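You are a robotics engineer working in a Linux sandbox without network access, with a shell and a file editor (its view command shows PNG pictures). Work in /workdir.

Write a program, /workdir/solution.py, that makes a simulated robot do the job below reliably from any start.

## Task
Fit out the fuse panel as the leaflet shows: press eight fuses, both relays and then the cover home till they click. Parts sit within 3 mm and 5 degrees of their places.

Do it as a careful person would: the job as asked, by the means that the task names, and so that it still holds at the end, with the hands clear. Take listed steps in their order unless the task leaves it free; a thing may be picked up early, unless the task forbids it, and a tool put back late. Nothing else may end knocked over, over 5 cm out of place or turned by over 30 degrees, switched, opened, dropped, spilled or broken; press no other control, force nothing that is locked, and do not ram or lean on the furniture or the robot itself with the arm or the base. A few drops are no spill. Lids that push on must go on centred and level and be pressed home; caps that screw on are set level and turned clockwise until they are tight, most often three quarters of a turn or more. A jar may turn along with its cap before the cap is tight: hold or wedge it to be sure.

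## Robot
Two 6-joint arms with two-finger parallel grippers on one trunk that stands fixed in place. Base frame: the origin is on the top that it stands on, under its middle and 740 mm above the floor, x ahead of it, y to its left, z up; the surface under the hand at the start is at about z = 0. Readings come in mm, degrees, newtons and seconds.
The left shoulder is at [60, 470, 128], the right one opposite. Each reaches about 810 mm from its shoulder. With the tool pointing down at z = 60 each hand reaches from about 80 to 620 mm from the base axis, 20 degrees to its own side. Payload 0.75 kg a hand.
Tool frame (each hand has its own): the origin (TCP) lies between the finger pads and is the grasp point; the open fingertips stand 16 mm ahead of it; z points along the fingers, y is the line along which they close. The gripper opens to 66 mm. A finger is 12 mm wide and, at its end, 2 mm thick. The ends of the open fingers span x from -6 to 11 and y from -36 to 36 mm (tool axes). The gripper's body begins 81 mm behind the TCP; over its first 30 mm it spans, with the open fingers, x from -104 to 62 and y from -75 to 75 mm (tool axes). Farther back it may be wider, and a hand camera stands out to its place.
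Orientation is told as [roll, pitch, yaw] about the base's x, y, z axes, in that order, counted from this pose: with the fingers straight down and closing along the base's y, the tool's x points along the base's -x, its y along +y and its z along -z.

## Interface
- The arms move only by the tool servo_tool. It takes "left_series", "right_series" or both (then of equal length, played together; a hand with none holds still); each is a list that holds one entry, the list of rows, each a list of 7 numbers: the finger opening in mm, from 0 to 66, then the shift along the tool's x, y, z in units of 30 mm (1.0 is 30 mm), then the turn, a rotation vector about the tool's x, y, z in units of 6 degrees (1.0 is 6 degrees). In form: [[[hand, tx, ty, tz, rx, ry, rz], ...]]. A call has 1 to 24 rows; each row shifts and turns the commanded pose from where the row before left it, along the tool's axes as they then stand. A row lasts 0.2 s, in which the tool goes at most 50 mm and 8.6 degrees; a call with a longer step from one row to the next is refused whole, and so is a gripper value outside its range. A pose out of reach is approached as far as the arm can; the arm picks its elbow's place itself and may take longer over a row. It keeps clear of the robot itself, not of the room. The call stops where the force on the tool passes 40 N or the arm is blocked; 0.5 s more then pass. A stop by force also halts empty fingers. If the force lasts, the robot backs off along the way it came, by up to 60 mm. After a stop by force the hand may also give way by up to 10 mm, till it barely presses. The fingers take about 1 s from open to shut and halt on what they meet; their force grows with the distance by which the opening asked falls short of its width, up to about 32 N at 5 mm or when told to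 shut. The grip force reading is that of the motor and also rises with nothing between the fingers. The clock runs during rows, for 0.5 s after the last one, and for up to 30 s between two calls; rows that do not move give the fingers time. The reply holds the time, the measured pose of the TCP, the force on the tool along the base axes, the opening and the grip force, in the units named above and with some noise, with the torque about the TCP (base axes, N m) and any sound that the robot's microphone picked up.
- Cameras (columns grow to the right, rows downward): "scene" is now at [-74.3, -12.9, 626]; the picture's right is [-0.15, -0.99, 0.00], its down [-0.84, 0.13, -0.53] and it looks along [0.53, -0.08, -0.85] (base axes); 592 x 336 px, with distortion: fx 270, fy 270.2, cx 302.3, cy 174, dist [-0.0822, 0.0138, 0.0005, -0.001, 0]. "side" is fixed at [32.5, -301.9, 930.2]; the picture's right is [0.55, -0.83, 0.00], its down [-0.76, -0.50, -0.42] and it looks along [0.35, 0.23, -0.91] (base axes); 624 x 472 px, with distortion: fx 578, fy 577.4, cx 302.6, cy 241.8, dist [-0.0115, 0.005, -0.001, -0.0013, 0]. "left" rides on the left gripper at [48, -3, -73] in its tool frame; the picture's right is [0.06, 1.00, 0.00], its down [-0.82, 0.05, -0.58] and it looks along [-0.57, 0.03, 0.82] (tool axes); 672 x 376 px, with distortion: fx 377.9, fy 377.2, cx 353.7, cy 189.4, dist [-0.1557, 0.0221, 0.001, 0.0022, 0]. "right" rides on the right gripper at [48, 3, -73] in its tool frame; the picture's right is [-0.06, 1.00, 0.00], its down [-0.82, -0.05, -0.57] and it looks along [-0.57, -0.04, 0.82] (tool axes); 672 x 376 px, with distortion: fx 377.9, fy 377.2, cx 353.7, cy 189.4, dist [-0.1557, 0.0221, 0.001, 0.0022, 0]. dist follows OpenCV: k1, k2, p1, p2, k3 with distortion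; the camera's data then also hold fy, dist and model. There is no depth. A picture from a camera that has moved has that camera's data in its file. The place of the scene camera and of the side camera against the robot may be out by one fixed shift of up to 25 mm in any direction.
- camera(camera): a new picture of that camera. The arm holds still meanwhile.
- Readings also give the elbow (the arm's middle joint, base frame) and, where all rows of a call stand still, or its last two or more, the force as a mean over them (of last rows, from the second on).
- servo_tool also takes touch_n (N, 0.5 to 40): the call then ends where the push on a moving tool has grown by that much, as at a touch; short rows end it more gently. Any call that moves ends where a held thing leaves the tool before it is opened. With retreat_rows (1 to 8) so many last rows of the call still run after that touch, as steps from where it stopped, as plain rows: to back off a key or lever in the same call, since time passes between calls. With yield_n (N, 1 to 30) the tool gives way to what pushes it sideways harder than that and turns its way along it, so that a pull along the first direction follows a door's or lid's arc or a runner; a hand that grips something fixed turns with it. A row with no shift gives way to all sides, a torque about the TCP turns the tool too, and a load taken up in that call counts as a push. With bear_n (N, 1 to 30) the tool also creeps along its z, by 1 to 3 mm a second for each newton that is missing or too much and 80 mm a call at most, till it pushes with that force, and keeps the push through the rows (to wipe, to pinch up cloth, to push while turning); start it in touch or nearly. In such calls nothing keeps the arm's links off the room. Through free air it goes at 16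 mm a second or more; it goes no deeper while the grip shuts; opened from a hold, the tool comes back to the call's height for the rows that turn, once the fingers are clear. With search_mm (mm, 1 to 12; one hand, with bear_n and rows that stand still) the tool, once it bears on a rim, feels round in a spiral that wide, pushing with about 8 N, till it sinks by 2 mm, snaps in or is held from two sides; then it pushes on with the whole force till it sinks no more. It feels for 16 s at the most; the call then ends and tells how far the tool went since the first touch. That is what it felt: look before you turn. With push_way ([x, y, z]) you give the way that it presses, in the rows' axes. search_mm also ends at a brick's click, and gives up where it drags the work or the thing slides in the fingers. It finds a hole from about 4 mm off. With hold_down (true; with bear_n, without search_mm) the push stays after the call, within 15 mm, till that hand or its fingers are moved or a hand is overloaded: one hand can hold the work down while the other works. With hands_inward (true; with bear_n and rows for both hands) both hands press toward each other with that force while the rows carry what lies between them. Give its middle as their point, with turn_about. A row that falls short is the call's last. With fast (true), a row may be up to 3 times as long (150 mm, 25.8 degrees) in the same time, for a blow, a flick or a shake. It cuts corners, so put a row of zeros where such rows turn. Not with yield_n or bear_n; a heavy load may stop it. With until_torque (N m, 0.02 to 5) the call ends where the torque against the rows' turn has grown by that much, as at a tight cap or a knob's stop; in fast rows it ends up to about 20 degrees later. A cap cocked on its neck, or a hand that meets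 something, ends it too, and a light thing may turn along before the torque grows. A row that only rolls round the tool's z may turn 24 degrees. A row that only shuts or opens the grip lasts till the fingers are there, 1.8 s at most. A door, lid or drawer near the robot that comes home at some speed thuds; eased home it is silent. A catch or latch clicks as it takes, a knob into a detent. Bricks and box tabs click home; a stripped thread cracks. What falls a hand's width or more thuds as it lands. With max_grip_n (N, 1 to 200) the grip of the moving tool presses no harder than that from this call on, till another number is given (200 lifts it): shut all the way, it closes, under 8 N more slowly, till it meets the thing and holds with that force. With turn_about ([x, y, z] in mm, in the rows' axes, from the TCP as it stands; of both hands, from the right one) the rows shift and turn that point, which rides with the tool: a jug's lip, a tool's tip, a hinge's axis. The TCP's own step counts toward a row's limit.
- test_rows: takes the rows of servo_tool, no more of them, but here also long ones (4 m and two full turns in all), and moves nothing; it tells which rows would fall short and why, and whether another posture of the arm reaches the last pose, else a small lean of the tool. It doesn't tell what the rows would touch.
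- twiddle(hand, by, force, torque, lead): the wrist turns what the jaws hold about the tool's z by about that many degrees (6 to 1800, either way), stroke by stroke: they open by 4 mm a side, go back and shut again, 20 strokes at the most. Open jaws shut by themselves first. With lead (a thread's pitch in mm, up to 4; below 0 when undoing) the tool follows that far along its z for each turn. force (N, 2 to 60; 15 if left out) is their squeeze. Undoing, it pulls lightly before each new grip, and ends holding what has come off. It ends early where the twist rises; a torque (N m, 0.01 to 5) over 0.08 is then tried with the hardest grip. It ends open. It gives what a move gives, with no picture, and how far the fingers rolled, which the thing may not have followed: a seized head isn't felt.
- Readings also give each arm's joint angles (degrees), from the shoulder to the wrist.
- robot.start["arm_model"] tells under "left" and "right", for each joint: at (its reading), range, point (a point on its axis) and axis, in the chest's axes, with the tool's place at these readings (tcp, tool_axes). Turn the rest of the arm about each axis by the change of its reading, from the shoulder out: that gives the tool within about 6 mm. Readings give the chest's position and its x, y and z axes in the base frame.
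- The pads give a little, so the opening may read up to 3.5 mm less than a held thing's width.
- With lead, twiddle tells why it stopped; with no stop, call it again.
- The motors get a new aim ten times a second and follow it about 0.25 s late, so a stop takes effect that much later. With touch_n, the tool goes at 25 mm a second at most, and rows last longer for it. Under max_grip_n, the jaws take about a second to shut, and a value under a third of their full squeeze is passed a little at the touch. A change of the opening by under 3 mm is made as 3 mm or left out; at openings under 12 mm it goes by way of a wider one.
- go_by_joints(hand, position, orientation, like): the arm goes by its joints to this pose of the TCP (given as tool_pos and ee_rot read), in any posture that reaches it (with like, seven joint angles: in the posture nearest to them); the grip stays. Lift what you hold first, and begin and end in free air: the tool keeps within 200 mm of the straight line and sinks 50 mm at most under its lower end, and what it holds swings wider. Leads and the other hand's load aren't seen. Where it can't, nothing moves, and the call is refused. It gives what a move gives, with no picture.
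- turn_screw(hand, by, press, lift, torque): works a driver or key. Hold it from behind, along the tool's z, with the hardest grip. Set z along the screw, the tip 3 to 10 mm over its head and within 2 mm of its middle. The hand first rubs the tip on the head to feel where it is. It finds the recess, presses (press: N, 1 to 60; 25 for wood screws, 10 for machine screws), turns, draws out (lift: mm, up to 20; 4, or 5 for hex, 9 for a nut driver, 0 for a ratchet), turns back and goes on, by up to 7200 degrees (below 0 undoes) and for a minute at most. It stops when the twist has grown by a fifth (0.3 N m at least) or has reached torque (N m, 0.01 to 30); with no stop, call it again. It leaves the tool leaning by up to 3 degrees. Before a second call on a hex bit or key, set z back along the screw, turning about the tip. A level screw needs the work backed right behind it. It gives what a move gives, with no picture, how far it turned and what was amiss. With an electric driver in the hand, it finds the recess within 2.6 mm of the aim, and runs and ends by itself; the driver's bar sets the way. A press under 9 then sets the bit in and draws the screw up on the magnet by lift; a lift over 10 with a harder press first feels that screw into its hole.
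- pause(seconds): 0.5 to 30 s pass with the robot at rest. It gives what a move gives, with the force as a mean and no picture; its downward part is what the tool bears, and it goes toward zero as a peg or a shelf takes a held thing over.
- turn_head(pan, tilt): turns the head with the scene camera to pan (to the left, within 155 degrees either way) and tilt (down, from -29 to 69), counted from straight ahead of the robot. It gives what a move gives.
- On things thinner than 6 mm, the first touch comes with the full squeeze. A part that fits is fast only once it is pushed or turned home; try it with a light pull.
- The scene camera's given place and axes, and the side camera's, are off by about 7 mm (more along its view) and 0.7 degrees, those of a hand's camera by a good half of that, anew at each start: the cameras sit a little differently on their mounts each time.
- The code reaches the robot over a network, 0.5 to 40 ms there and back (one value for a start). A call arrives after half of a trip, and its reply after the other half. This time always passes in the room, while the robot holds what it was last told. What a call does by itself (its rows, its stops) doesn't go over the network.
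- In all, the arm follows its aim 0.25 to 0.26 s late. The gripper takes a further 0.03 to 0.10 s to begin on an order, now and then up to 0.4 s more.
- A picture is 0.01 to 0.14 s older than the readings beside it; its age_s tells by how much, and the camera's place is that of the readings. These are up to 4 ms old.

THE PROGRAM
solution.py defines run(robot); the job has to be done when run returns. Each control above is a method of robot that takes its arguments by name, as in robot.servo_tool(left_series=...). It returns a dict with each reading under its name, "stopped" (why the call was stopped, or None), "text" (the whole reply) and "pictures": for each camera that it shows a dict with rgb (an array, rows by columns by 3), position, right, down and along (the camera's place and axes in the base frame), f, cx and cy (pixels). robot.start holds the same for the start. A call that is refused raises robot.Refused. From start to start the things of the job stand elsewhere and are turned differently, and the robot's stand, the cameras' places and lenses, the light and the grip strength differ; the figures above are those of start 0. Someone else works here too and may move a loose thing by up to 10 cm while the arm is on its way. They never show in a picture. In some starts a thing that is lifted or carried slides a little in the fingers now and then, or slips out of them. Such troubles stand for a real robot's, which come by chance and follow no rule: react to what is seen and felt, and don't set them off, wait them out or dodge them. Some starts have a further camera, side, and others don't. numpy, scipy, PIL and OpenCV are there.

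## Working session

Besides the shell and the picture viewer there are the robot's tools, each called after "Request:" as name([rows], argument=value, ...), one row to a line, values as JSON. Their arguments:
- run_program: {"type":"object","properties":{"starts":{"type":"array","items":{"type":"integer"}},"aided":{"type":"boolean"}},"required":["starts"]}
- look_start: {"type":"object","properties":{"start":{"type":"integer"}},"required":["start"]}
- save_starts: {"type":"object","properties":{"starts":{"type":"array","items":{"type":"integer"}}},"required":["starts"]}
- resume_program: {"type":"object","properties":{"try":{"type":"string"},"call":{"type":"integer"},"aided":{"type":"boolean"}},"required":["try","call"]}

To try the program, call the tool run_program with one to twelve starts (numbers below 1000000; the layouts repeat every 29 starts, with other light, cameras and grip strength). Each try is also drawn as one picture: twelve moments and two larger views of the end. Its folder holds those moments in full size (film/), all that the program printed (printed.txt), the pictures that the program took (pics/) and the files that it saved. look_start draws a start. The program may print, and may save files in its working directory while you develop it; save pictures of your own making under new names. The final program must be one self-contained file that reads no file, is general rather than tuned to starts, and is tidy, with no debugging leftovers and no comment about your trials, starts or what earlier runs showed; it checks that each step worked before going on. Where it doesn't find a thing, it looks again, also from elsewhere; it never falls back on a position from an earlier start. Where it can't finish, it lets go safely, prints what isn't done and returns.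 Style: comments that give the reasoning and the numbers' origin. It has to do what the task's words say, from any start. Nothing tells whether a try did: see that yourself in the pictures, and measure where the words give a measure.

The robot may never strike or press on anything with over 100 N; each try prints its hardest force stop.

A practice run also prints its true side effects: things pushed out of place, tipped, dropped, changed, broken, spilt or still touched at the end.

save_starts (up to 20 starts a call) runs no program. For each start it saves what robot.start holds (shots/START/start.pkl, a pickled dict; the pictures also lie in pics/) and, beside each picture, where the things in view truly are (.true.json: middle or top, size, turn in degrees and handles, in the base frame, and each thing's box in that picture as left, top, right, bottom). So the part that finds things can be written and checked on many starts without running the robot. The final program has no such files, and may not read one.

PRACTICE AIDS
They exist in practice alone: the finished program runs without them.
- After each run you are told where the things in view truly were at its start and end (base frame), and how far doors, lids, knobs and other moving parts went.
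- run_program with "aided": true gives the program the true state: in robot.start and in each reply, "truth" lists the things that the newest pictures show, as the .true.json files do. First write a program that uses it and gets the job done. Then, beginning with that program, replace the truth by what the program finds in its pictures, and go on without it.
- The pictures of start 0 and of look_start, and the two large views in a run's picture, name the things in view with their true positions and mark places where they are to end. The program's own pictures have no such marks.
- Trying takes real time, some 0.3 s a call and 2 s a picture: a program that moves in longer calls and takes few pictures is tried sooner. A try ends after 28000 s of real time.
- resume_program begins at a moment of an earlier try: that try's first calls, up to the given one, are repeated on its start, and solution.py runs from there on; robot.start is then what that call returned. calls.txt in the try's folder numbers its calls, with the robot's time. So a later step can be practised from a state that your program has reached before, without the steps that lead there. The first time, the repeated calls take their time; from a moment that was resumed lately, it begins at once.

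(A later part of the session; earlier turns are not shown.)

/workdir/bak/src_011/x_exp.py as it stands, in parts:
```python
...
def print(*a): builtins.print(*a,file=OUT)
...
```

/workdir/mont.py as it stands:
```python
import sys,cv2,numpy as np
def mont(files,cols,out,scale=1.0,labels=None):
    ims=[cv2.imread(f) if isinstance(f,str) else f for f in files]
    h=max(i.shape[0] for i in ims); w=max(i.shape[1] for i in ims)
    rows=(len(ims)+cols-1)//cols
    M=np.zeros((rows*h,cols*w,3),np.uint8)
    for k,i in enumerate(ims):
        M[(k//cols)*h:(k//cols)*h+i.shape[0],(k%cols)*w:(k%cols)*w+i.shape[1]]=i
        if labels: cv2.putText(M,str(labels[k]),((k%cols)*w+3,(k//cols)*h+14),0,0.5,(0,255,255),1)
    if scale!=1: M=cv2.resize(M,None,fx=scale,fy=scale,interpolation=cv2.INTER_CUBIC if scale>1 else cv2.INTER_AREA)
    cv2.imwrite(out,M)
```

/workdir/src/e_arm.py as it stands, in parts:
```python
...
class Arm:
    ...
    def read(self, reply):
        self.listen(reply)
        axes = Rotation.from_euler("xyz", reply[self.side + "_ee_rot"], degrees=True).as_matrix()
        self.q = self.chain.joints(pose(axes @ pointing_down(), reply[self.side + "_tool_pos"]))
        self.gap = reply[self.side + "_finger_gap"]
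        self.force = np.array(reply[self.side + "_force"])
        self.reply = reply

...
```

```bash
cd /workdir && cat src/a_geom.py src/b_view.py src/c_panel.py src/l_fixtures.py src/x_log.py
```

```text
from itertools import islice, product

import cv2
import numpy as np
from scipy import ndimage
from scipy.spatial.transform import Rotation

# ---------------------------------------------------------------- geometry
# Lengths are in mm and angles in radians unless a name says otherwise. A pose is a 4 x 4 matrix.

DEG = np.pi / 180
X, Y, Z = np.eye(3)


def vec(*values):
    return np.array(values, float)


def rot(rotvec):
    return cv2.Rodrigues(np.asarray(rotvec, float))[0]


def rotvec(matrix):
    return Rotation.from_matrix(matrix).as_rotvec()


def pose(matrix=np.eye(3), place=(0, 0, 0)):
    result = np.eye(4)
    result[:3, :3] = matrix
    result[:3, 3] = place
    return result


def flat_pose(x, y, yaw, z=0.0):
    return pose(rot(Z * yaw), (x, y, z))


def inv(p):
    return pose(p[:3, :3].T, -p[:3, :3].T @ p[:3, 3])


def apply(p, points):
    return np.asarray(points, float) @ p[:3, :3].T + p[:3, 3]


def shifted(p, shift):
    return pose(p[:3, :3], p[:3, 3] + shift)


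def nudged(p, step):
    """The pose shifted by step[:3] and turned by step[3:], both along its own axes."""
    return p @ pose(rot(step[3:]), step[:3])


def difference(a, b):
    """The step for which nudged(a, step) is b."""
    d = inv(a) @ b
    return np.r_[d[:3, 3], rotvec(d[:3, :3])]


def yaw_of(p):
    return np.arctan2(p[1, 0], p[0, 0])


def norm(v):
    return np.linalg.norm(v, axis=-1)


def pointing_down(yaw=0.0, lean=0.0):
    """Tool axes with the fingers down; lean > 0 lifts the side of the hand's camera."""
    return rot(Z * yaw) @ rot(Y * (np.pi + lean))


def solve(residuals, start, steps, rounds=8, soft=None):
    """Gauss-Newton with numeric slopes; residuals beyond `soft` lose their weight (Cauchy)."""
    x = np.array(start, float)
    steps = np.broadcast_to(steps, x.shape)
    for _ in range(rounds):
        r = residuals(x)
        slopes = np.array([residuals(x + d) - r for d in np.diag(steps)]).T
        weight = np.ones_like(r) if soft is None else 1 / np.sqrt(1 + (r / soft) ** 2)
        change = np.linalg.lstsq(slopes * weight[:, None], -r * weight, rcond=None)[0]
        x += change * steps
        if np.abs(change).max() < 0.1:
            break
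    return x



# ---------------------------------------------------------------- pictures

class View:
    """A picture, its lens, and the camera's pose: `given` by the robot, `pose` as best known."""

    def __init__(self, picture):
        self.rgb = picture["rgb"].astype(np.float32)
        self.focal = vec(picture["f"], picture["fy"])
        self.middle = vec(picture["cx"], picture["cy"])
        self.dist = np.array(picture["dist"], float)
        axes = np.column_stack([picture[key] for key in ("right", "down", "along")])
        self.given = self.pose = pose(rot(rotvec(axes)), picture["position"])
        self.tone = None  # the picture in units of the bare table's colour
        self.clear = np.ones(self.rgb.shape[:2], np.float32)  # 0 where the fingers hide the scene

    def project(self, points, camera=None):
        local = apply(inv(self.pose if camera is None else camera), points)
        depth = np.maximum(local[..., 2], 1e-3)
        x, y = local[..., 0] / depth, local[..., 1] / depth
        r2 = np.minimum(x * x + y * y, 2.5)  # beyond the picture's corners the lens model folds back
        k1, k2, p1, p2, k3 = self.dist
        radial = 1 + r2 * (k1 + r2 * (k2 + r2 * k3))
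        bent = np.stack([x * radial + 2 * p1 * x * y + p2 * (r2 + 2 * x * x),
                         y * radial + 2 * p2 * x * y + p1 * (r2 + 2 * y * y)], -1)
        return np.clip(bent * self.focal + self.middle, -9999, 9999)

    def rays(self, pixels):
        """Lines of sight in the camera's axes, of depth 1."""
        bent = (np.asarray(pixels, float) - self.middle) / self.focal
        flat = cv2.undistortPointsIter(bent.reshape(-1, 1, 2), np.eye(3), self.dist, None, None,
                                       (cv2.TERM_CRITERIA_COUNT, 30, 0))[:, 0]
        return np.c_[flat, np.ones(len(flat))].reshape(bent.shape[:-1] + (3,))

    def hit(self, pixels, height):
        rays = self.rays(pixels) @ self.pose[:3, :3].T
        return self.pose[:3, 3] + rays * ((height - self.pose[2, 3]) / rays[..., 2:])

    def shows(self, pixels):
        """Which of a list of pixels lie in the picture and beside the fingers."""
        return read_at(self.clear, pixels[None])[0] > 0.99 if len(pixels) else np.zeros(0, bool)

    def sample(self, image, points):
        """An image of this view's size, read at a grid of points in the room; 0 outside the picture."""
        return read_at(image, self.project(points))


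def read_at(image, pixels):
    return cv2.remap(image, pixels.astype(np.float32), None, cv2.INTER_LINEAR)


def grid(x_span, y_span, step, height):
    """Points of a level plane: rows go along x, columns along y."""
    x, y = np.meshgrid(np.arange(x_span[0], x_span[1] + step / 2, step),
                       np.arange(y_span[0], y_span[1] + step / 2, step), indexing="ij")
    return np.stack([x, y, np.full(x.shape, float(height))], -1)


def within(points, centre, half):
    return (np.abs(points[..., :len(half)] - centre) <= half).all(-1)


# ---------------------------------------------------------------- the panel
# The panel is screwed down, so it serves as the frame of the room: the origin is on the table
# under its middle, x points away from the robot, y to the left. All sizes were measured in
# rectified pictures.

PLATE_TOP = 40.0
PLATE, TIER, BOARD = vec(51, 94), vec(57, 100), vec(72, 118)  # half sizes of its three steps
FAR, NEAR = 30.0, -17.0  # x of the two rows of sockets

# The leaflet's steps 2 to 4 in its order: the part and the middle of its socket.
SOCKETS = [("green", FAR, -27), ("orange", FAR, 6), ("blue", FAR, 39), ("red", FAR, 72),
           ("blue", NEAR, -27), ("red", NEAR, 6), ("yellow", NEAR, 39), ("brown", NEAR, 72),
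           ("relay", FAR, -68), ("relay", NEAR, -68)]

# The white words by the sockets are sharp landmarks: x and y of the ink's centroid, y of the
# word's middle, and its length. All are 7 mm high, and each pair of rows is one label.
WORDS = np.array([
    (21.22, 72.67, 72.4, 17.8), (12.89, 72.37, 72.4, 13.0),  # PUMP 10 A
    (21.02, 39.52, 39.4, 21.1), (12.92, 39.55, 39.5, 13.0),  # FRIDGE 15 A
    (20.97, 6.34, 6.3, 17.3), (12.79, 6.43, 6.4, 9.6),  # HOOD 5 A
    (20.87, -26.89, -26.8, 16.5), (12.84, -26.62, -26.8, 13.8),  # SLIDE 30 A
    (16.65, -67.72, -68.0, 17.9), (8.19, -67.41, -68.0, 18.6),  # PUMP RELAY
    (-26.21, 71.98, 72.3, 21.3), (-34.50, 71.96, 72.4, 14.5),  # LIGHTS 7.5 A
    (-25.90, 39.56, 39.3, 14.5), (-34.52, 39.95, 39.6, 13.9),  # STEP 20 A
    (-26.20, 6.19, 6.4, 10.9), (-34.45, 6.29, 6.3, 13.1),  # FAN 10 A
    (-26.15, -26.76, -26.7, 22.5), (-34.45, -26.76, -26.8, 13.0),  # HEATER 15 A
    (-30.44, -67.79, -68.0, 14.5), (-38.74, -67.36, -68.0, 18.6)])  # STEP RELAY


def match_panel(view, x_span, y_span, yaws, scales=(1.0,)):
    """Lay the picture flat and slide a drawing of the ten labels over its small bright spots.

    Returns the correlation, the panel's pose and the scale at which it fits best.
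    """
    step, half = 2.0, vec(56, 100)
    stencil = grid(*np.c_[-half, half], step, PLATE_TOP)
    area = grid(x_span + half[0] * vec(-1, 1), y_span + half[1] * vec(-1, 1), step, PLATE_TOP)
    light = view.sample(cv2.GaussianBlur(view.rgb.min(2), (0, 0), 0.8), area) + 8
    ground = cv2.morphologyEx(light, cv2.MORPH_OPEN, np.ones((11, 11)))  # 22 mm: higher than a label
    ink = np.clip(np.log(light / ground), 0, 0.7) * (view.sample(view.clear, area) > 0.99)
    best = 0.0, np.eye(4), 1.0
    for yaw in yaws:
        for scale in scales:
            local = stencil @ rot(Z * yaw) / scale
            drawing = np.any([within(local, (x, y), (4, length / 2)) for x, _, y, length in WORDS], axis=0)
            scores = cv2.matchTemplate(ink, cv2.GaussianBlur(np.float32(drawing), (0, 0), 1), cv2.TM_CCOEFF_NORMED)
            row, column = np.unravel_index(scores.argmax(), scores.shape)
            if scores.max() > best[0]:
                best = scores.max(), flat_pose(x_span[0] + row * step, y_span[0] + column * step, yaw), scale
    return best


def sight_words(view, rough):
    """Centroids of the words (if rough: of whole labels) that are in full view: (points, pixels)."""
    white = view.rgb.min(2)  # coloured fuses are dark in their weakest channel
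    points, pixels = [], []
    for words in WORDS.reshape(-1, 2 if rough else 1, 4):
        x, y = np.average(words[:, :2], axis=0, weights=words[:, 3])
        half = vec(np.ptp(words[:, 0]) / 2 + 3.5, words[:, 3].max() / 2)
        middle = vec(words[:, 0].mean(), words[0, 2])
        reach = half + (vec(6, 5) if rough else vec(0.6, 2))  # lines are 1.2 apart, labels over 10
        window = grid(*np.c_[middle - reach, middle + reach], 0.25, PLATE_TOP)
        if view.sample(view.clear, window)[within(window, middle, half + 0.5)].min() < 0.99:
            continue
        patch = view.sample(white, window) * (view.sample(view.clear, window) > 0.99)
        ground, peak = np.percentile(patch[patch > 0], (15, 97))
        ink = np.clip((patch - ground) / (peak - ground + 1) - 0.2, 0, 0.6)
        inked = window[ink > 0.25][:, :2]
        # A word that is partly hidden, or has something bright beside it, has the wrong size.
        if peak < 1.35 * ground or not len(inked) or np.abs(np.ptp(inked, axis=0) - 2 * half).max() > (4 if rough else 1.3):
            continue
        points.append((x, y, PLATE_TOP))
        pixels.append(view.project(np.average(window.reshape(-1, 3), axis=0, weights=ink.ravel())))
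    return np.reshape(points, (-1, 3)), np.reshape(pixels, (-1, 2))


def fit_camera(view, doubt, passes):
    """Correct view.pose by the words, given its doubt (mm, radians). Returns how many words agree."""
    before, spread = view.pose, np.repeat(doubt, 3)
    for rough in passes:
        points, pixels = sight_words(view, rough)
        if not len(points):
            return 0
        # In pixels: the picture's grain, and 0.15 mm for uneven light on the word.
        noise = np.hypot(0.3, 0.15 * view.focal[0] / norm(points - before[:3, 3])) * (5 if rough else 1)

        def residuals(step):
            return np.r_[((view.project(points, nudged(before, step)) - pixels) / noise[:, None]).ravel(), step / spread]

        steps, soft = np.repeat((0.05, 2e-4), 3), np.r_[np.full(pixels.size, 2), np.full(6, np.inf)]
        start = solve(residuals, difference(before, view.pose), steps, 2)
        view.pose = nudged(before, solve(residuals, start, steps, soft=soft))
    return int((norm(view.project(points) - pixels) < 3.3 * noise).sum())


def lock_on(view):
    """Find the camera's pose from the panel when it may be off by several cm and degrees."""
    _, seen, scale = match_panel(view, (-70, 70), (-70, 70), np.arange(-9, 10, 3) * DEG, (0.92, 0.96, 1, 1.04, 1.08))
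    view.pose = inv(seen) @ view.pose
    view.pose[:3, 3] = (view.pose[:3, 3] - Z * PLATE_TOP) / scale + Z * PLATE_TOP
    return fit_camera(view, (30, 6 * DEG), (True, True, True, False, False))

# ---------------------------------------------------------------- the holder and the leaflet

# The holder's two rows of slots, five for fuses and one for a relay: middles and half sizes.
SLOTS = [((x, y), (3, 10)) for x in (-92, -56, -20, 16, 52) for y in (-21, 21)] + [((94, y), (7, 9)) for y in (-21, 21)]

# The leaflet's drawing "from above" is a dark rectangle on the white card.
DRAWING = apply(LEAFLET_FACE, corners_of(((0, 0), (-193.7, -56.2), (26, 110.5))))


def find_holder(views, room):
    """Lay all pictures flat at the height of its top, and slide a drawing of its slots over them."""
    def best_fit(frame, spans, step, yaws):
        half = np.full(2, 120.0) if np.ptp(yaws) > 1 else vec(120, 50)
        area = apply(frame, grid(*(spans + np.c_[-half, half]), step, HOLDER[2][1]))
        ink, count = 0, 1e-3
        for view in views:
            light = view.sample(cv2.GaussianBlur(view.rgb.mean(2), (0, 0), 0.7), area) + 8
            usable = view.sample(view.clear * ~painted(view, room.tops()[:3], 5), area) > 0.99
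            light[~usable] = 8
            ground = cv2.morphologyEx(light, cv2.MORPH_CLOSE, np.ones((int(22 / step) | 1,) * 2))
            ink, count = ink + np.clip(np.log(ground / light), 0, 0.6) * usable, count + usable
        stencil, fits = grid(*np.c_[-half, half], step, 0), []
        for yaw in yaws:
            drawing = np.float32(np.any([within(stencil @ rot(Z * yaw), *slot) for slot in SLOTS], axis=0))
            scores = cv2.matchTemplate(np.float32(ink / count), cv2.GaussianBlur(drawing, (0, 0), 1.5 / step), cv2.TM_CCOEFF_NORMED)
            place = spans[:, 0] + step * np.array(np.unravel_index(scores.argmax(), scores.shape))
            fits.append((scores.max(), frame @ flat_pose(*place, yaw)))
        return max(fits, key=lambda fit: fit[0])

    score, rough = best_fit(np.eye(4), np.c_[TABLE.min(0), TABLE.max(0)][:2], 2.5, np.arange(-90, 90, 2.5) * DEG)
    fits = [best_fit(rough @ flat_pose(0, 0, turn), np.tile((-14, 14), (2, 1)), 0.7, np.arange(-3, 3.1, 0.4) * DEG)
            for turn in (0, np.pi)]
    score, found = max(fits, key=lambda fit: fit[0])
    return found if score > 0.4 else None


def find_leaflet(views, guess):
    """The pose of the leaflet's foot, from its drawing; None if that is not seen near the guess."""
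    layers = [(view, 1 - view.rgb[..., 2] / np.percentile(view.rgb[view.clear > 0][:, 2], 85), 0.1, [DRAWING]) for view in views]
    ring = np.array([DRAWING.mean(0) + share * (corner + way * (other - corner) - DRAWING.mean(0)) for share in (0.85, 1.15)
                     for corner, other in zip(DRAWING[[0, 1, 3, 2]], DRAWING[[1, 3, 2, 0]]) for way in np.arange(0, 1, 0.1)])
    shifts = grid((-80, 80), (-80, 80), 4, 0).reshape(-1, 1, 3)
    scores = sum((view.sample(dark * view.clear, apply(guess, ring + shifts))
                  - 0.35 * view.sample(view.clear, apply(guess, ring + shifts))) @ np.repeat((1, -1), 40) for view, dark, *_ in layers)
    start = nudged(guess, np.r_[shifts[scores.argmax(), 0], 0, 0, 0])
    found, shares = fit_outline(layers, start, vec(10, 10, 0.5, 0.2 * DEG, 0.2 * DEG, 8 * DEG), (14, 10, 6, 3))
    return flat_pose(*found[:2, 3], yaw_of(found)) if max(shares) > 0.3 else None


def darkness(view):
    return 1.3 - cv2.GaussianBlur(view.tone.mean(2), (0, 0), 0.7)


def fit_cover(view, prior, doubt, walls=True, reaches=(10, 7, 4, 2)):
    """Fit the cover by its dark handle and by its walls, which are a little darker than the table.

    Returns the pose and the shares of the handle's and of the walls' outline that were found.
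    """
    dark = darkness(view)
    layers = [(view, dark, 0.05, [corners_of(COVER_HANDLE)]), (view, dark, 0.025, [corners_of(COVER)])]
    return fit_outline(layers[:1 + walls], prior, doubt, reaches)


def locate_cover(blob):
    """The cover's pose from a view of its handle, and how well the walls bear it out."""
    rim = blob.view.hit(blob.rim, HANDLE_TOP - 3)[:, :2]
    middle, (length, width), angle = cv2.minAreaRect(np.float32(rim))
    doubt = vec(4, 4, 0.5, 0.2 * DEG, 0.2 * DEG, 8 * DEG)
    rough, _ = fit_cover(blob.view, flat_pose(*middle, (angle + 90 * (width > length)) * DEG), doubt, walls=False)
    found, shares = fit_cover(blob.view, rough, doubt)
    return flat_pose(*found[:2, 3], yaw_of(found)), min(shares)

import pickle,time,builtins
LOG=[]; TAG=['']; OUT=open('out.txt','w',buffering=1); NOW=[0]
np.set_printoptions(precision=2,suppress=True,linewidth=200)
def dbg(*a): builtins.print('%.0f'%NOW[0],*a,file=OUT)
_read,_look,_learn,_tips=Arm.read,Arm.look,Arm.learn,Arm.find_tips
def rd(R,r):
    _read(R,r); NOW[0]=r['time_s']
    if r.get('heard'): dbg('heard',r['heard'])
    if r.get('stopped'): dbg('STOPPED',r['stopped'][:80])
    if hasattr(R,'trim'): LOG.append(dict(kind='mv',side=R.side,tag=TAG[0],q=R.q,aim=R.aim,hand=R.hand,aimed=R.hand_at(R.aim),F=R.force,gap=R.gap,t=r['time_s']))
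def lk(R):
    v=_look(R); d={k:x for k,x in v.__dict__.items() if k in('focal','middle','dist','given','pose')}
    d['grey']=R.grey; d['rgb']=cv2.imencode('.png',v.rgb.astype(np.uint8))[1]; d['clear']=cv2.imencode('.png',v.clear.astype(np.uint8))[1]
    LOG.append(dict(kind='pic',side=R.side,tag=TAG[0],view=d,q=R.q,hand=R.hand,tips=R.tips,gap=R.gap,t=NOW[0])); return v
def ln(R,v):
    d=difference(R.hand,v.pose@R.tips); _learn(R,v)
    [l for l in LOG if l['kind']=='pic'][-1]['fitted']=v.pose
def tp(R,v):
    ok=_tips(R,v); dbg('tips',ok,(R.mount@R.tips)[:3,3],'res',np.abs([difference(R.hand_at(q),s)/np.repeat((1,DEG),3) for q,s in R.sightings]).max(0),R.model[6:12]/DEG); return ok
Arm.read,Arm.look,Arm.learn,Arm.find_tips=rd,lk,ln,tp
def note(**k): [l for l in LOG if l['kind']=='pic'][-1].update(k)
def snap(arm):
    a={k:v for k,v in arm.__dict__.items() if k not in('robot','room','reply','brightest','chain','held')}; a['chain']=dict(arm.chain.__dict__); room=arm.room
    a['held']='cover' if arm.held is COVER else None if arm.held is None else room.parts.index(arm.held)
    r={k:v for k,v in room.__dict__.items() if k!='parts'}; r['parts']=[(p.name,p.pose,p.home) for p in room.parts]
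    return pickle.loads(pickle.dumps((a,r)))
_travel=travel
def travel(arm,room,goal,gap=None):
    s=snap(arm)
    try: _travel(arm,room,goal,gap)
    except Setback as e:
        if 'no free' in str(e): LOG.append(dict(kind='noway',t=NOW[0],snap=s,goal=goal))
        raise
_run=run
def run(robot):
    try: _run(robot)
    except Exception:
        import traceback; dbg(traceback.format_exc()); raise
    finally: pickle.dump(LOG,open('log.pkl','wb')); dbg('END cpu',round(time.process_time()))
TRUTH=[[]]; _listen=Arm.listen
def ls(R,r):
    _listen(R,r); TRUTH[0]=r.get('truth') or TRUTH[0]
Arm.listen=ls
def true_at(x,y):
    """offset and tilt of whatever truly stands in the socket x,y"""
    py=min((-10,-60,-110,-160),key=lambda c:abs(c+ROOM[0].robot_base[1,3]))
    T=[(vec(*t['centre'])-(355+x,py+y,46 if y==-68 else 58 if x==0 else 40),t) for t in TRUTH[0]]
    T=[(d,t) for d,t in T if norm(d[:2])<10 and -5<d[2]<25 and (('cover' in t['name'])==(x==0))]
    return None if not T else (T[0][0],T[0][1]['tilt'],abs(T[0][1]['yaw'])-90,T[0][1]['name'].split()[0])
ROOM=[None]; SEAT=[None]; _insert=insert; _rd2=Arm.read
def insert(arm,room,part,seat):
    ROOM[0]=room; SEAT[0]=seat[:2,3]
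    try: _insert(arm,room,part,seat)
    finally: SEAT[0]=None
def rd2(R,r):
    _rd2(R,r)
    if SEAT[0] is not None and true_at(*SEAT[0]): dbg('     true',*true_at(*SEAT[0])[:3],'hand',R.hand[:3,3],'roll %.1f'%(np.arcsin(R.hand[2,1])/DEG),'gap',R.gap)
Arm.read=rd2
_withdraw=Job.withdraw
def wd(job):
    _withdraw(job); ROOM[0]=job.room; TRUTH[0]=job.robot.camera(camera='scene').get('truth')
    if not TRUTH[0]: return
    bad=[]; worst=[0,0]
    for n,x,y in SOCKETS+[('clear',0,0)]:
        t=true_at(x,y); dbg('FINAL',n,x,y,t)
        if t is None or t[3]!=n or norm(t[0])>2.5 or t[1]>4 or abs(t[2])>4: bad.append((n,x,y,t))
        else: worst=np.maximum(worst,(norm(t[0]),t[1]))
    print('VERDICT',bad or 'ok',worst)
Job.withdraw=wd
```

```bash
cd /workdir && cat st2.py st5.py dev.py; ls runs 2>/dev/null | tail -30; ls
```

```text
import glob,re,sys,numpy as np
np.set_printoptions(precision=2,suppress=True,linewidth=200)
def nums(s): return [float(x) for x in re.findall(r'-?\d+\.?\d*(?:e-?\d+)?',s)]
rows=[]
for run in sys.argv[1:]:
  for d in sorted(glob.glob('runs/%s*'%run)):
    L=open(d+'/out.txt').read().splitlines()
    for i,l in enumerate(L):
        if ' RESULT ' in l and 'cover' not in l and 'poked' not in l and 'head' in L[i-1]:
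            n=nums(L[i-1]); w=l.split(); take=[x for x in L[:i] if ' take ' in x and 'refit' not in x][-1]
            rows.append((d[5:],w[2],float(w[3]),float(w[4]),n[1],-n[2],n[3],take.split()[-2]))
for x in (30,-17):
  for y in (-68,-27,6,39,72):
    for side in ('right','left'):
      a=np.array([r[4:7] for r in rows if r[2]==x and r[3]==y and r[7]==side])
      if len(a): print(x,y,side,len(a),'dy',np.percentile(a[:,1],(0,10,50,90,100)),'across',np.percentile(a[:,2],(0,10,50,90,100)))
for r in rows:
    if abs(r[5])>0.9: print(r)
import glob,re,sys,numpy as np
np.set_printoptions(precision=2,suppress=True,linewidth=200)
def nums(s): return [float(x) for x in re.findall(r'-?\d+\.?\d*(?:e-?\d+)?',s)]
R=[]
for run in sys.argv[1:]:
  for d in sorted(glob.glob('runs/%s*'%run)):
    L=[l for l in open(d+'/out.txt').read().splitlines() if ' true ' not in l]
    for i,l in enumerate(L[:-5]):
        if 'refit take' in l and 'sunk' in L[i+1]:
            r=nums(l.split(']')[-2]); s=nums(L[i+1])[1:]; p=nums(L[i-1].split('[')[1]); g=nums(L[i+4])[1:] if ' grip ' in L[i+4] else [np.nan]*6
            R.append((r[2],s[2],s[5],g[5]-g[2],np.hypot(*p[:2]),'relay' in L[i-1]))
R=np.array(R); print(len(R))
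for rel in (0,1):
  for lo,hi in ((-9,-3),(-3,-2),(-2,-1),(-1,0),(0,1),(1,2),(2,3),(3,9)):
    a=R[(R[:,0]>=lo)&(R[:,0]<hi)&(R[:,5]==rel)]
    if len(a): print(rel,(lo,hi),len(a),'sunk z',np.percentile(a[:,1],(10,50,90,100)),'Fz',np.percentile(a[:,2],(50,90)),'grip dz - sunk',np.nanpercentile(a[:,3]-a[:,1],(10,50,90)),'r',np.median(a[:,4]).round())
import glob,pickle,time,json,sys
for _f in sorted(glob.glob('/workdir/src/[a-v]_*.py')): exec(compile(open(_f).read(),_f,'exec'))
from mont import mont
np.set_printoptions(precision=2,suppress=True,linewidth=200)
def start(i): return pickle.load(open(f'/workdir/shots/{i}/start.pkl','rb'))
def bgr(v,g=1.0): return (255*(np.clip(v.rgb[...,::-1],0,255)/255)**g).astype(np.uint8).copy()
class Rec(dict):
    def __missing__(l,k):
        if k!='v': raise KeyError(k)
        v=View.__new__(View); v.__dict__.update(l['view']); v.rgb,v.clear=[(cv2.imdecode(a,-1) if a.ndim==1 or a.shape[1]==1 else a).astype(np.float32) for a in (v.rgb,v.clear)]; v.tone=v.rgb/np.float32(v.__dict__.get('grey',128))
        return v
def load(run):
    return [Rec(l) for l in pickle.load(open(sorted(glob.glob(f'/workdir/runs/{run}*/log.pkl'),key=len)[0],'rb'))]
def crop(v,x,y,w,h,s,g=0.7):
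    return cv2.resize(bgr(v,g)[y:y+h,x:x+w],None,fx=s,fy=s,interpolation=cv2.INTER_CUBIC)
import itertools
def draw_box(im,v,P,lo,hi,col,x,y,s,cam=None):
    C=np.array(list(itertools.product(*zip(lo,hi))),float)
    for a,b in itertools.combinations(range(8),2):
        if bin(a^b).count('1')==1:
            uv=(v.project(apply(P,np.linspace(C[a],C[b],8)),cam)-(x,y)+0.5)*s-0.5
            cv2.polylines(im,[(uv*16).astype(np.int32)],False,col,1,cv2.LINE_AA,4)
def draw_pts(im,uv,col,x,y,s,r=2):
    for p in np.reshape(uv,(-1,2)): cv2.circle(im,tuple((((p-(x,y)+0.5)*s-0.5)*16).astype(int).tolist()),int(r*16),col,-1,cv2.LINE_AA,4)
def draw_mask(im,v,x,y,s):
    for c in cv2.findContours((v.clear<0.5).astype(np.uint8),cv2.RETR_LIST,cv2.CHAIN_APPROX_NONE)[0]:
        cv2.polylines(im,[((c[:,0]-(x,y)+0.5)*s).astype(np.int32)],True,(255,0,255),1)
RUNS=[r.split('/')[-1] for r in sorted(glob.glob('/workdir/runs/01[45]_*'))]
KINDS=('green','orange','blue','red','yellow','brown','relay')
def truth_of(log):
    T=[l for l in log if l['kind']=='truth'][0]; toW=inv(flat_pose(355,T['py'],0)); room=Room(inv(toW)); parts=[]; found={}
    for t in T['things']:
        c=apply(toW,t['centre']); n=t['name'].split()[0]
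        if n in KINDS: parts.append((n,c,t))
        if t['name']=='fuse holder': room.holder=flat_pose(*c[:2],(t['yaw']+90)*DEG)
        if n=='clear': room.cover=flat_pose(*c[:2],t['yaw']*DEG)
        if n=='leaflet' and abs(c[1])<200: room.leaflet=flat_pose(*c[:2],(t['yaw']+90)*DEG)@pose(place=(-96.5,0,0))
    return room,parts
VERB=[0]
dbg=lambda *a:VERB[0] and print('   ',*a)
TAG=['']
def note(**k): pass
def crops():
    D=pickle.load(open('/tmp/ins.pkl','rb'))
    for d in D:
        v=View.__new__(View); v.__dict__.update(d['view']); v.rgb=v.rgb.astype(np.float32); v.clear=v.clear.astype(np.float32); v.tone=v.rgb/np.float32(v.grey); d['v']=v
    return D
def unsnap(s):
    a,r=s; room=Room(np.eye(4)); room.__dict__.update(r); room.parts=[]
    for n,p,h in r['parts']: room.parts.append(Part(n,p)); room.parts[-1].home=h
    arm=Arm.__new__(Arm); arm.__dict__.update(a); arm.chain=Chain.__new__(Chain); arm.chain.__dict__.update(a['chain']); arm.room=room
    arm.held=COVER if a['held']=='cover' else None if a['held'] is None else room.parts[a['held']]
    return arm,room
025_start45
025_start46
025_start58
025_start66
025_start68
025_start70
025_start72
026_start32
027_start32
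028_start100
028_start105
028_start106
028_start108
028_start112
028_start114
028_start115
028_start28
028_start66
028_start87
028_start90
028_start93
029_start106
030_start105
030_start106
030_start34
030_start64
031_start100
031_start106
031_start34
031_start64
__pycache__
ba2.py
ba7.py
bad.py
bak
build.sh
dev.py
dg.py
e1.py
e2.py
ed.py
fitdims.py
fl.py
kin.py
lint.py
mkins.py
mkw.py
mont.py
mv.py
mv2.py
old
pics
runs
seqs.py
shots
show.py
solution.py
src
st1.py
st2.py
st3.py
st4.py
st5.py
start0
t.py
t2.py
t_col.py
t_col2.py
t_col3.py
t_col4.py
t_fr.py
t_loc.py
t_nw.py
t_or.py
t_plan.py
t_sk.py
t_sur.py
truth.py
v
vis0.py
words.py
```

```bash
cd /workdir && python3 st5.py 023 024 025 028 031; for d in runs/029* runs/030* runs/031*; do echo $d; grep -B6 'RESULT' $d/out.txt | grep -A1 -B1 ' head ' | grep -v '^--' | cut -c1-120 | head -0; done; python3 - <<'E'
import glob,re,numpy as np
def nums(s): return [float(x) for x in re.findall(r'-?\d+\.?\d*(?:e-?\d+)?',s)]
for d in sorted(glob.glob('runs/029*')+glob.glob('runs/030*')+glob.glob('runs/031*')):
    L=open(d+'/out.txt').read().splitlines()
    for i,l in enumerate(L):
        if ' RESULT ' in l and 'cover' not in l:
            h=[x for x in L[i-4:i] if ' head ' in x]; t=[x for x in L[i-12:i] if ' true ' in x]
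            print(d[5:],l.split()[2:], h[-1].split('head')[1] if h else None,'|', t[-1].split('true')[1].split('hand')[0] if t else None)
E
```

```text
413
0 (-9, -3) 10 sunk z [-1.05 -0.75  0.1   0.14] Fz [2.55 3.21] grip dz - sunk [0.83 1.75 2.03] r 149.0
0 (-3, -2) 53 sunk z [-1.24 -0.28  0.24  0.38] Fz [2.5  3.76] grip dz - sunk [0.64 1.3  2.11] r 173.0
0 (-2, -1) 126 sunk z [-1.06 -0.58  0.33  0.49] Fz [2.4 3.6] grip dz - sunk [-0.24  0.75  1.45] r 163.0
0 (-1, 0) 105 sunk z [-0.82 -0.2   0.3   0.46] Fz [2.5  4.36] grip dz - sunk [-0.71  0.04  0.8 ] r 169.0
0 (0, 1) 21 sunk z [-0.02  0.33  0.88  1.31] Fz [4.2 7.2] grip dz - sunk [-1.26 -0.72 -0.13] r 185.0
0 (1, 2) 7 sunk z [1.21 1.88 2.03 2.04] Fz [ 7.6  11.18] grip dz - sunk [-2.09 -1.96 -1.2 ] r 129.0
0 (2, 3) 3 sunk z [2.95 2.98 3.   3.  ] Fz [ 7.6 10.8] grip dz - sunk [-3.28 -3.13 -2.99] r 178.0
0 (3, 9) 9 sunk z [3.88 4.1  4.15 4.21] Fz [ 9.3  11.76] grip dz - sunk [nan nan nan] r 313.0
1 (-9, -3) 1 sunk z [-0.8 -0.8 -0.8 -0.8] Fz [-2.8 -2.8] grip dz - sunk [1.09 1.09 1.09] r 132.0
1 (-3, -2) 4 sunk z [-1.32 -0.71 -0.09  0.16] Fz [2.9  3.78] grip dz - sunk [0.66 0.73 1.21] r 132.0
1 (-2, -1) 24 sunk z [-1.88 -0.38  0.21  0.24] Fz [2.05 3.17] grip dz - sunk [0.18 1.09 1.84] r 149.0
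1 (-1, 0) 36 sunk z [-1.96 -0.76  0.24  0.46] Fz [1.6 2.9] grip dz - sunk [-0.23  0.45  1.04] r 132.0
1 (0, 1) 11 sunk z [-1.13 -0.85 -0.2   0.41] Fz [1.9 2.8] grip dz - sunk [-1.18 -0.39  0.17] r 152.0
1 (1, 2) 1 sunk z [-1.02 -1.02 -1.02 -1.02] Fz [2.6 2.6] grip dz - sunk [-1.37 -1.37 -1.37] r 356.0
1 (2, 3) 2 sunk z [-0.66 -0.22  0.23  0.34] Fz [2.95 3.55] grip dz - sunk [-2.39 -2.16 -1.93] r 130.0
runs/029_start106
runs/030_start105
runs/030_start106
runs/030_start34
runs/030_start64
runs/031_start100
runs/031_start106
runs/031_start34
runs/031_start64
numpy/lib/_nanfunctions_impl.py:1406: RuntimeWarning: All-NaN slice encountered
  return _nanquantile_unchecked(
grep: runs/029_start106/out.txt: No such file or directory
Traceback (most recent call last):
  File "<stdin>", line 4, in <module>
FileNotFoundError: [Errno 2] No such file or directory: 'runs/029_start106/out.txt'
```

```bash
cd /workdir && grep -v ' true \| down \| press ' runs/031_start100/out.txt | cut -c1-170 | sed -n 1,200p | tail -120
```

```text
284   head 0.97 [-0.04 -0.69]
284 RESULT green 30.0 -27
284 fetch orange [  80.82 -114.15    5.01] right gap 31.1 lean 0 -> [-110.46  -88.27    2.85]
297   refit pick [0.92] [ 1.4   0.38 -0.42 -0.02 -0.33 -0.88]
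302   sunk [ 0.32 -0.09  1.29] [-0.8  0.2 13.7]
303   gap 18.1
320   examine orange 1 True [-104.72  -96.62    2.46] [0. 0. 1.] 0.7 0.01
327   examine orange 2 True [-104.51  -96.2     2.46] [0. 0. 1.] 0.68 0.69
327 fetch orange [-104.51  -96.2     2.46] right gap 31.1 lean 0 -> [-130.   -10.     1.7]
341   refit pick [0.94] [ 0.59  0.31 -1.66  0.2   0.01  0.09]
345   sunk [-0.07 -0.11 -0.09] [2.1 1.  3.7]
346   gap 17.9
356   examine orange 1 True [-130.35  -10.98    2.46] [0. 0. 1.] 0.78 0.0
362   examine orange 2 True [-130.01  -10.43    2.46] [0. 0. 1.] 0.83 0.49
362 fetch orange [-130.01  -10.43    2.46] right gap 31.1 lean 0 -> [-110.   -90.     1.7]
377   refit pick [1.] [-0.85  0.75 -1.29  0.08 -0.01 -0.16]
380   sunk [-0.13  0.15 -0.99] [2.1 3.4 1.6]
381   gap 17.9
392   examine orange 1 True [-108.53  -92.12    2.46] [0. 0. 1.] 0.73 0.0
398   examine orange 2 True [-108.3   -92.32    2.46] [0. 0. 1.] 0.79 0.12
398 take orange [-108.3   -92.32    2.46] right 45
404   refit take [0.44] [-1.39  5.65 -0.42  0.18 -0.39 -4.49]
409   sunk [-0.07  0.67 -0.58] [0.3 2.9 3.5]
410   gap 17.9
411   refit lift [0.41] [-2.49  0.   -1.21  0.06  0.01 -0.12]
411   grip [4.34 0.   2.28] [ 2.76  0.   -0.91]
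423   fix 6 [-0.36  0.25  0.18  0.21 -0.02 -0.  ]
428   fix 3 [ 0.4   0.34 -0.07 -0.18  0.02  0.15]
428   head 0.85 [-0.05  0.13]
439 STOPPED stopped in row 1 (right hand): the force on the tool passed its limit at 40 N (t
439 SETBACK stopped in row 1 (right hand): the force on the tool passed its limit at 40 N (the readings are from after the stop); the commanded pose is now the measured o
455   examine orange 1 False [114.32   0.93   2.46] [0. 0. 1.] 0.04 0.0
464   examine orange 2 False [110.11 -13.67   6.05] [1. 0. 0.] 0.24 -0.04
464 SETBACK the part is not where it was left
471   head 0.23 [-3.38  0.58]
478 search [111.38  -5.35   2.46] 130 3
570 search [0. 0. 0.] 900 19
580   examine orange 1 True [-110.04  -95.81    2.46] [0. 0. 1.] 0.86 0.0
586   examine orange 2 True [-110.31  -96.39    2.46] [0. 0. 1.] 0.82 0.87
586 take orange [-110.31  -96.39    2.46] right 45
593   refit take [1.] [-0.72  1.65 -3.42  0.05 -0.13  1.77]
596   sunk [-0.07  0.28  0.1 ] [1.3 2.4 2.9]
597   gap 17.9
598   refit lift [1.] [ 0.63  0.02  0.16 -0.58 -0.1  -0.41]
598   grip [4.34 0.   2.28] [4.38 0.   2.95]
609   fix 8 [-0.32  0.58 -0.04  0.32 -0.01 -0.04]
616   fix 3 [ 0.12  0.12 -0.19 -0.25  0.01  0.26]
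616   head 1.0 [-0.06  0.  ]
622 heard snap
626   fix 4 [-0.17  0.    0.12  0.17  0.02 -0.19]
626   head 1.0 [-0.1  -0.16]
626 RESULT orange 30.0 6
626 fetch blue [147.55 -44.5    2.46] right gap 30.8 lean 15 -> [-109.13  -93.24    2.99]
637   refit pick [0.81] [ 0.78 -0.08  0.76  0.05  0.32  1.38]
640   sunk [ 0.43 -0.07  0.25] [1.4 2.4 6. ]
642   gap 17.7
656   examine blue 1 True [-109.79  -90.5     2.46] [0. 0. 1.] 0.87 0.21
656 take blue [-109.79  -90.5     2.46] right 45
662   refit take [0.94] [-0.26  2.64 -2.23  0.28  0.07 -0.95]
666   sunk [ 0.32 -1.06 -1.12] [-0.7 -3.   0.9]
667   gap 17.9
669   refit lift [0.92] [ 1.45 -0.01 -0.34 -0.3  -0.25  0.36]
669   grip [4.34 0.   2.28] [6.73 0.02 1.92]
681   fix 11 [-0.19  0.83  0.39  0.27  0.05 -0.05]
684   fix 11 [-0.04 -0.01 -0.15 -0.05  0.05 -0.01]
684   head 0.92 [0.35 0.11]
690 heard snap
694   fix 12 [-0.67  0.63  0.61  0.29 -0.07 -0.17]
694   head 0.86 [-0.32 -0.04]
694 RESULT blue -17.0 -27
694 take relay [142.48 -97.83   7.5 ] right 45
703   refit take [0.14 0.16] [ -0.39 -18.22  -3.37   2.67   1.23  11.55]
703 SETBACK the part is no longer there
718 search [142.48 -97.83   7.5 ] 130 3
722   examine relay 1 True [152.51 -33.55   7.5 ] [0. 0. 1.] 0.62 0.6
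727   examine relay 2 True [151.73 -32.93   7.5 ] [0. 0. 1.] 0.7 0.94
727 fetch relay [103.21  37.23   7.5 ] right gap 34.0 lean 0 -> [-130.   30.    3.]
746   refit pick [0.97] [ 1.01 -0.55  0.97 -0.12 -0.18 -0.89]
749   sunk [-0.86 -0.44 -1.15] [ 0.8 -0.3  3.2]
750   gap 21.5
760   examine relay 1 True [-129.06   29.38    7.5 ] [0. 0. 1.] 0.69 0.19
760 take relay [-129.06   29.38    7.5 ] right 45
764   refit take [0.99 1.  ] [ 0.78 -0.64 -2.84  0.08 -0.12 -1.87]
769   sunk [-0.39 -0.76 -0.68] [-3.2 -4.   1.5]
770   gap 21.3
772   refit lift [1. 1.] [ 1.1  -0.07  0.76  0.22 -0.01 -0.37]
772   grip [9.54 0.   0.04] [9.13 0.07 0.69]
780   fix 6 [ 0.18  0.84  0.    0.16  0.01 -0.03]
784   fix 2 [-0.09  0.44 -0.06 -0.34 -0.01  0.3 ]
784   head 1.0 [ 0.01 -0.04]
792 heard snap
796   fix 3 [ 0.35  0.98 -0.12 -0.26  0.04  0.09]
796   head 1.0 [ 0.28 -0.55]
796 RESULT relay 30.0 -68
796 fetch relay [151.73 -32.93   7.5 ] right gap 34.0 lean -30 -> [-130.    30.     5.5]
813   refit pick [1.] [-0.59  2.45  0.82  0.17 -0.03  0.32]
816   sunk [-1.1   0.24 -1.1 ] [3.1 3.  3.4]
817   gap 21.3
832   examine relay 1 False [-130.78   31.14    7.5 ] [0. 0. 1.] 0.32 0.26
838   examine relay 2 True [-131.27   32.88    7.5 ] [0. 0. 1.] 0.52 0.29
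838 take relay [-131.27   32.88    7.5 ] right 45
845   refit take [0.99 1.  ] [ 1.17 -2.21 -2.29  0.18 -0.22 -0.76]
847   sunk [ 0.1  -0.3   0.16] [1.4 0.4 3.9]
848   gap 21.3
850   refit lift [1. 1.] [ 0.57 -0.1   0.45  0.36 -0.01 -0.2 ]
850   grip [9.54 0.   0.04] [9.31 0.09 0.93]
857   fix 11 [ 0.4   1.1  -0.21  0.12 -0.02 -0.23]
861   fix 10 [-0.11  0.44  0.07  0.3  -0.04  0.03]
861   head 1.0 [ 0.   -0.04]
870 heard snap
874   fix 11 [ 0.18  1.05  0.06  0.18 -0.04 -0.22]
874   head 1.0 [-0.07 -1.45]
874 RESULT relay -17.0 -68
882 FINAL green 30.0 -27 (array([0., 0., 0.]), 2, 0.0, 'green')
882 FINAL orange 30.0 6 (array([0., 0., 0.]), 0, 0.0, 'orange')
882 FINAL blue -17.0 -27 (array([0., 0., 0.]), 1, 0.0, 'blue')
882 FINAL relay 30.0 -68 (array([0., 0., 0.]), 0, 0.0, 'relay')
882 FINAL relay -17.0 -68 (array([0., 0., 1.]), 2, 0.0, 'relay')
882 FINAL clear 0 0 None
882 END cpu 95
```

```bash
cd /workdir && python3 - <<'E'
import glob,re,numpy as np
def nums(s): return [float(x) for x in re.findall(r'-?\d+\.?\d*(?:e-?\d+)?',s)]
for d in sorted(glob.glob('runs/030*')+glob.glob('runs/031*')):
    L=open(d+'/out.txt').read().splitlines()
    for i,l in enumerate(L):
        if ' RESULT ' in l and 'cover' not in l:
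            h=[x for x in L[i-4:i] if ' head ' in x]; t=[x for x in L[i-12:i] if ' true ' in x]; f=[x for x in L[i-6:i] if ' fix ' in x]
            print(d[5:],' '.join(l.split()[2:]), h[-1].split('head')[1] if h else None,'| fix',f[-1].split()[2] if f else None,'|', t[-1].split('true')[1].split('hand')[0] if t else None)
E
python3 st2.py 023 024 025 028 | head -22
```

```text
030_start105 relay 30.0 -68  1.0 [ 0.53 -0.4 ] | fix 4 |  [0. 0. 1.] 1 0.0 
030_start105 relay -17.0 -68  1.0 [ 2.45 -0.26] | fix 11 |  [ 0. -1.  1.] 5 0.0 
030_start106 relay 30.0 -68  1.0 [ 1.46 -0.36] | fix 3 |  [0. 0. 1.] 3 0.0 
030_start106 relay -17.0 -68  1.0 [2.39 0.03] | fix 10 |  [ 0. -1.  1.] 5 0.0 
030_start34 relay 30.0 -68  1.0 [ 0.19 -0.43] | fix 4 |  [0. 0. 0.] 0 0.0 
030_start34 relay -17.0 -68  1.0 [ 0.41 -0.21] | fix 12 |  [0. 0. 1.] 1 0.0 
030_start64 relay 30.0 -68  1.0 [ 0.2  -0.11] | fix 4 |  [0. 0. 1.] 1 0.0 
030_start64 relay -17.0 -68  1.0 [0.44 0.32] | fix 12 |  [0. 0. 1.] 1 0.0 
031_start100 green 30.0 -27  0.97 [-0.04 -0.69] | fix 3 |  [0. 0. 0.] 2 0.0 
031_start100 orange 30.0 6  1.0 [-0.1  -0.16] | fix 4 |  [0. 0. 0.] 0 0.0 
031_start100 blue -17.0 -27  0.86 [-0.32 -0.04] | fix 12 |  [0. 0. 0.] 1 0.0 
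031_start100 relay 30.0 -68  1.0 [ 0.28 -0.55] | fix 3 |  [0. 0. 0.] 0 0.0 
031_start100 relay -17.0 -68  1.0 [-0.07 -1.45] | fix 11 |  [0. 0. 1.] 2 0.0 
031_start106 green 30.0 -27  1.0 [-1.08 -0.28] | fix 4 |  [0. 0. 0.] 1 0.0 
031_start34 green 30.0 -27  0.96 [-0.36 -0.51] | fix 4 |  [0. 0. 1.] 2 0.0 
031_start34 orange 30.0 6  1.0 [-0.5  -0.26] | fix 4 |  [0. 0. 0.] 1 0.0 
031_start34 blue -17.0 -27  0.99 [-0.22 -0.1 ] | fix 12 |  [0. 0. 1.] 2 0.0 
031_start34 relay 30.0 -68  1.0 [-0.04 -0.34] | fix 4 |  [0. 0. 0.] 0 0.0 
031_start34 relay -17.0 -68  1.0 [-0.04  0.13] | fix 9 |  [0. 0. 0.] 1 0.0 
031_start64 green 30.0 -27  0.97 [-0.39 -0.63] | fix 4 |  [0. 0. 1.] 2 0.0 
031_start64 orange 30.0 6  1.0 [ 0.1  -0.14] | fix 4 |  [0. 0. 0.] 0 0.0 
031_start64 blue -17.0 -27  0.94 [-0.3  -0.04] | fix 12 |  [0. 0. 0.] 1 0.0 
031_start64 relay 30.0 -68  1.0 [-0.12 -0.13] | fix 4 |  [0. 0. 1.] 1 0.0 
031_start64 relay -17.0 -68  1.0 [-0.2  -0.26] | fix 11 |  [0. 0. 0.] 0 0.0 
30 -68 right 38 dy [-4.5  -1.97 -0.51 -0.05  0.09] across [-1.39 -0.62 -0.43 -0.33  0.21]
30 -27 right 37 dy [-0.85 -0.32 -0.09  0.1   0.18] across [-0.48 -0.4  -0.17 -0.03  0.02]
30 6 right 38 dy [-0.48 -0.24  0.17  0.4   0.8 ] across [-0.44 -0.27 -0.12  0.02  0.14]
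30 39 right 38 dy [-0.17 -0.07  0.32  0.62  0.73] across [-0.69 -0.36 -0.08  0.13  0.6 ]
30 72 right 37 dy [-0.26 -0.1   0.32  0.64  0.84] across [-0.33 -0.21 -0.09  0.05  0.2 ]
30 72 left 1 dy [0.7 0.7 0.7 0.7 0.7] across [-0.16 -0.16 -0.16 -0.16 -0.16]
-17 -68 right 34 dy [-3.26 -1.94 -0.32  0.09  0.22] across [-0.78 -0.39 -0.18 -0.08  0.02]
-17 -27 right 34 dy [-0.46 -0.35  0.06  0.28  0.37] across [-0.21  0.01  0.21  0.38  0.45]
-17 6 right 34 dy [-0.49 -0.23  0.24  0.51  0.65] across [-0.31 -0.08  0.15  0.24  0.39]
-17 39 right 28 dy [-0.22 -0.14  0.28  0.52  0.64] across [-0.44 -0.02  0.12  0.29  0.6 ]
-17 39 left 6 dy [0.34 0.37 0.45 0.53 0.58] across [-0.25 -0.16 -0.04  0.    0.02]
-17 72 right 16 dy [-0.11 -0.01  0.27  0.54  0.57] across [-0.01  0.05  0.21  0.3   0.38]
-17 72 left 18 dy [-0.06  0.14  0.25  0.7   0.86] across [-0.1   0.06  0.21  0.35  0.4 ]
('023_start20', 'relay', -17.0, -68.0, 1.0, -1.7, -0.4, 'right')
('023_start24', 'relay', -17.0, -68.0, 1.0, -1.22, -0.22, 'right')
('023_start26', 'relay', -17.0, -68.0, 1.0, -1.17, -0.04, 'right')
('023_start34', 'relay', 30.0, -68.0, 1.0, -2.52, -0.57, 'right')
('023_start44', 'relay', -17.0, -68.0, 1.0, -1.97, -0.37, 'right')
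('023_start64', 'relay', -17.0, -68.0, 1.0, -3.26, -0.63, 'right')
('023_start80', 'relay', 30.0, -68.0, 1.0, -1.16, -0.48, 'right')
('024_start37', 'relay', 30.0, -68.0, 1.0, -3.17, -0.57, 'right')
('025_start40', 'relay', 30.0, -68.0, 1.0, -1.97, -0.36, 'right')
```

```bash
cd /workdir && cat mv2.py; grep -v ' true \| down \| press ' runs/030_start105/out.txt | cut -c1-170 | grep -n 'SETBACK\|sunk\|fetch' | head -30; python3 - <<'E'
import glob,re,numpy as np
def nums(s): return [float(x) for x in re.findall(r'-?\d+\.?\d*(?:e-?\d+)?',s)]
S=[]
for d in sorted(glob.glob('runs/02[3458]*')):
    L=open(d+'/out.txt').read().splitlines()
    for i,l in enumerate(L):
        if ' RESULT ' in l and 'cover' not in l and 'poked' not in l and ' head ' in L[i-1]: S.append((nums(L[i-1])[1],d[5:],l.split()[2:],L[i-2][:20]))
print(len(S),*sorted(S)[:10],sep='\n')
E
```

```text
from dev import *
run,t0,t1=sys.argv[1],float(sys.argv[2]),float(sys.argv[3])
for l in load(run):
    if l['kind']=='mv' and t0<=l['t']<=t1: print('%.1f'%l['t'],l['side'][0],l['hand'][:3,3].round(1),'q',(l['q']/DEG).round(1),'lag',(l['aim']-l['q'])/DEG,l['F'],l['gap'])
11:218 fetch relay [120.43  47.67   7.5 ] right gap 34.0 lean 15 -> [-130.    -10.      4.29]
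13:241   sunk [-0.21  0.62  0.28] [-4.6 -4.7 -2. ]
18:267   sunk [-0.22 -2.52 -1.75] [-4.2 -3.9  2.3]
29:290 fetch relay [ 92.28 101.1   10.24] left gap 37.3 lean 15 -> [-130.     70.      7.04]
31:312   sunk [ 3.22 -1.11 24.59] [-10.8  10.2  -0.7]
32:312 SETBACK the fingers landed on something
36:348 fetch relay [89.74 98.41 10.54] left gap 34.0 lean -30 -> [-130.18   10.67    5.6 ]
38:360 SETBACK the part is no longer there
42:396 fetch relay [89.16 98.14 10.54] left gap 34.0 lean 15 -> [-169.96   89.93    8.28]
44:412   sunk [ 0.87 -1.59 22.26] [-4.2  4.8  3.2]
45:412 SETBACK the fingers landed on something
49:446 fetch relay [89.93 98.53 10.54] left gap 34.0 lean -30 -> [-130.18   10.67    5.6 ]
51:456 SETBACK the part is no longer there
55:492 fetch relay [89.26 98.02 10.54] left gap 34.0 lean 15 -> [-169.96   89.93    8.28]
57:508   sunk [ 3.09 -3.65 24.96] [-11.9   9.7  -0.5]
58:508 SETBACK the fingers landed on something
62:542 fetch relay [89.64 97.13  7.5 ] left gap 34.0 lean 0 -> [-170.   90.   11.]
64:562   sunk [ 0.68 -0.16  2.43] [-8.3  8.6  1.5]
69:600   sunk [ 0.2  -0.2   0.24] [-2.5 -5.2  2.2]
359
(0.63, '028_start93', ['relay', '30.0', '-68'], '1136   fix 3 [-0.05 ')
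(0.75, '023_start30', ['brown', '-17.0', '72'], '891   fix 10 [-0.07 ')
(0.75, '023_start80', ['brown', '-17.0', '72'], '1180   fix 10 [-0.15')
(0.76, '025_start46', ['brown', '-17.0', '72'], '1126   fix 9 [ 0.45 ')
(0.76, '028_start105', ['brown', '-17.0', '72'], '1063   fix 10 [-0.87')
(0.77, '025_start72', ['brown', '-17.0', '72'], '982   fix 10 [-0.31 ')
(0.78, '023_start24', ['brown', '-17.0', '72'], '956   fix 10 [-0.91 ')
(0.78, '028_start100', ['brown', '-17.0', '72'], '902   fix 9 [-0.4   ')
(0.79, '025_start32', ['brown', '-17.0', '72'], '1185   fix 9 [0.2  0')
(0.79, '025_start33', ['brown', '-17.0', '72'], '1060   fix 9 [ 0.14 ')
```

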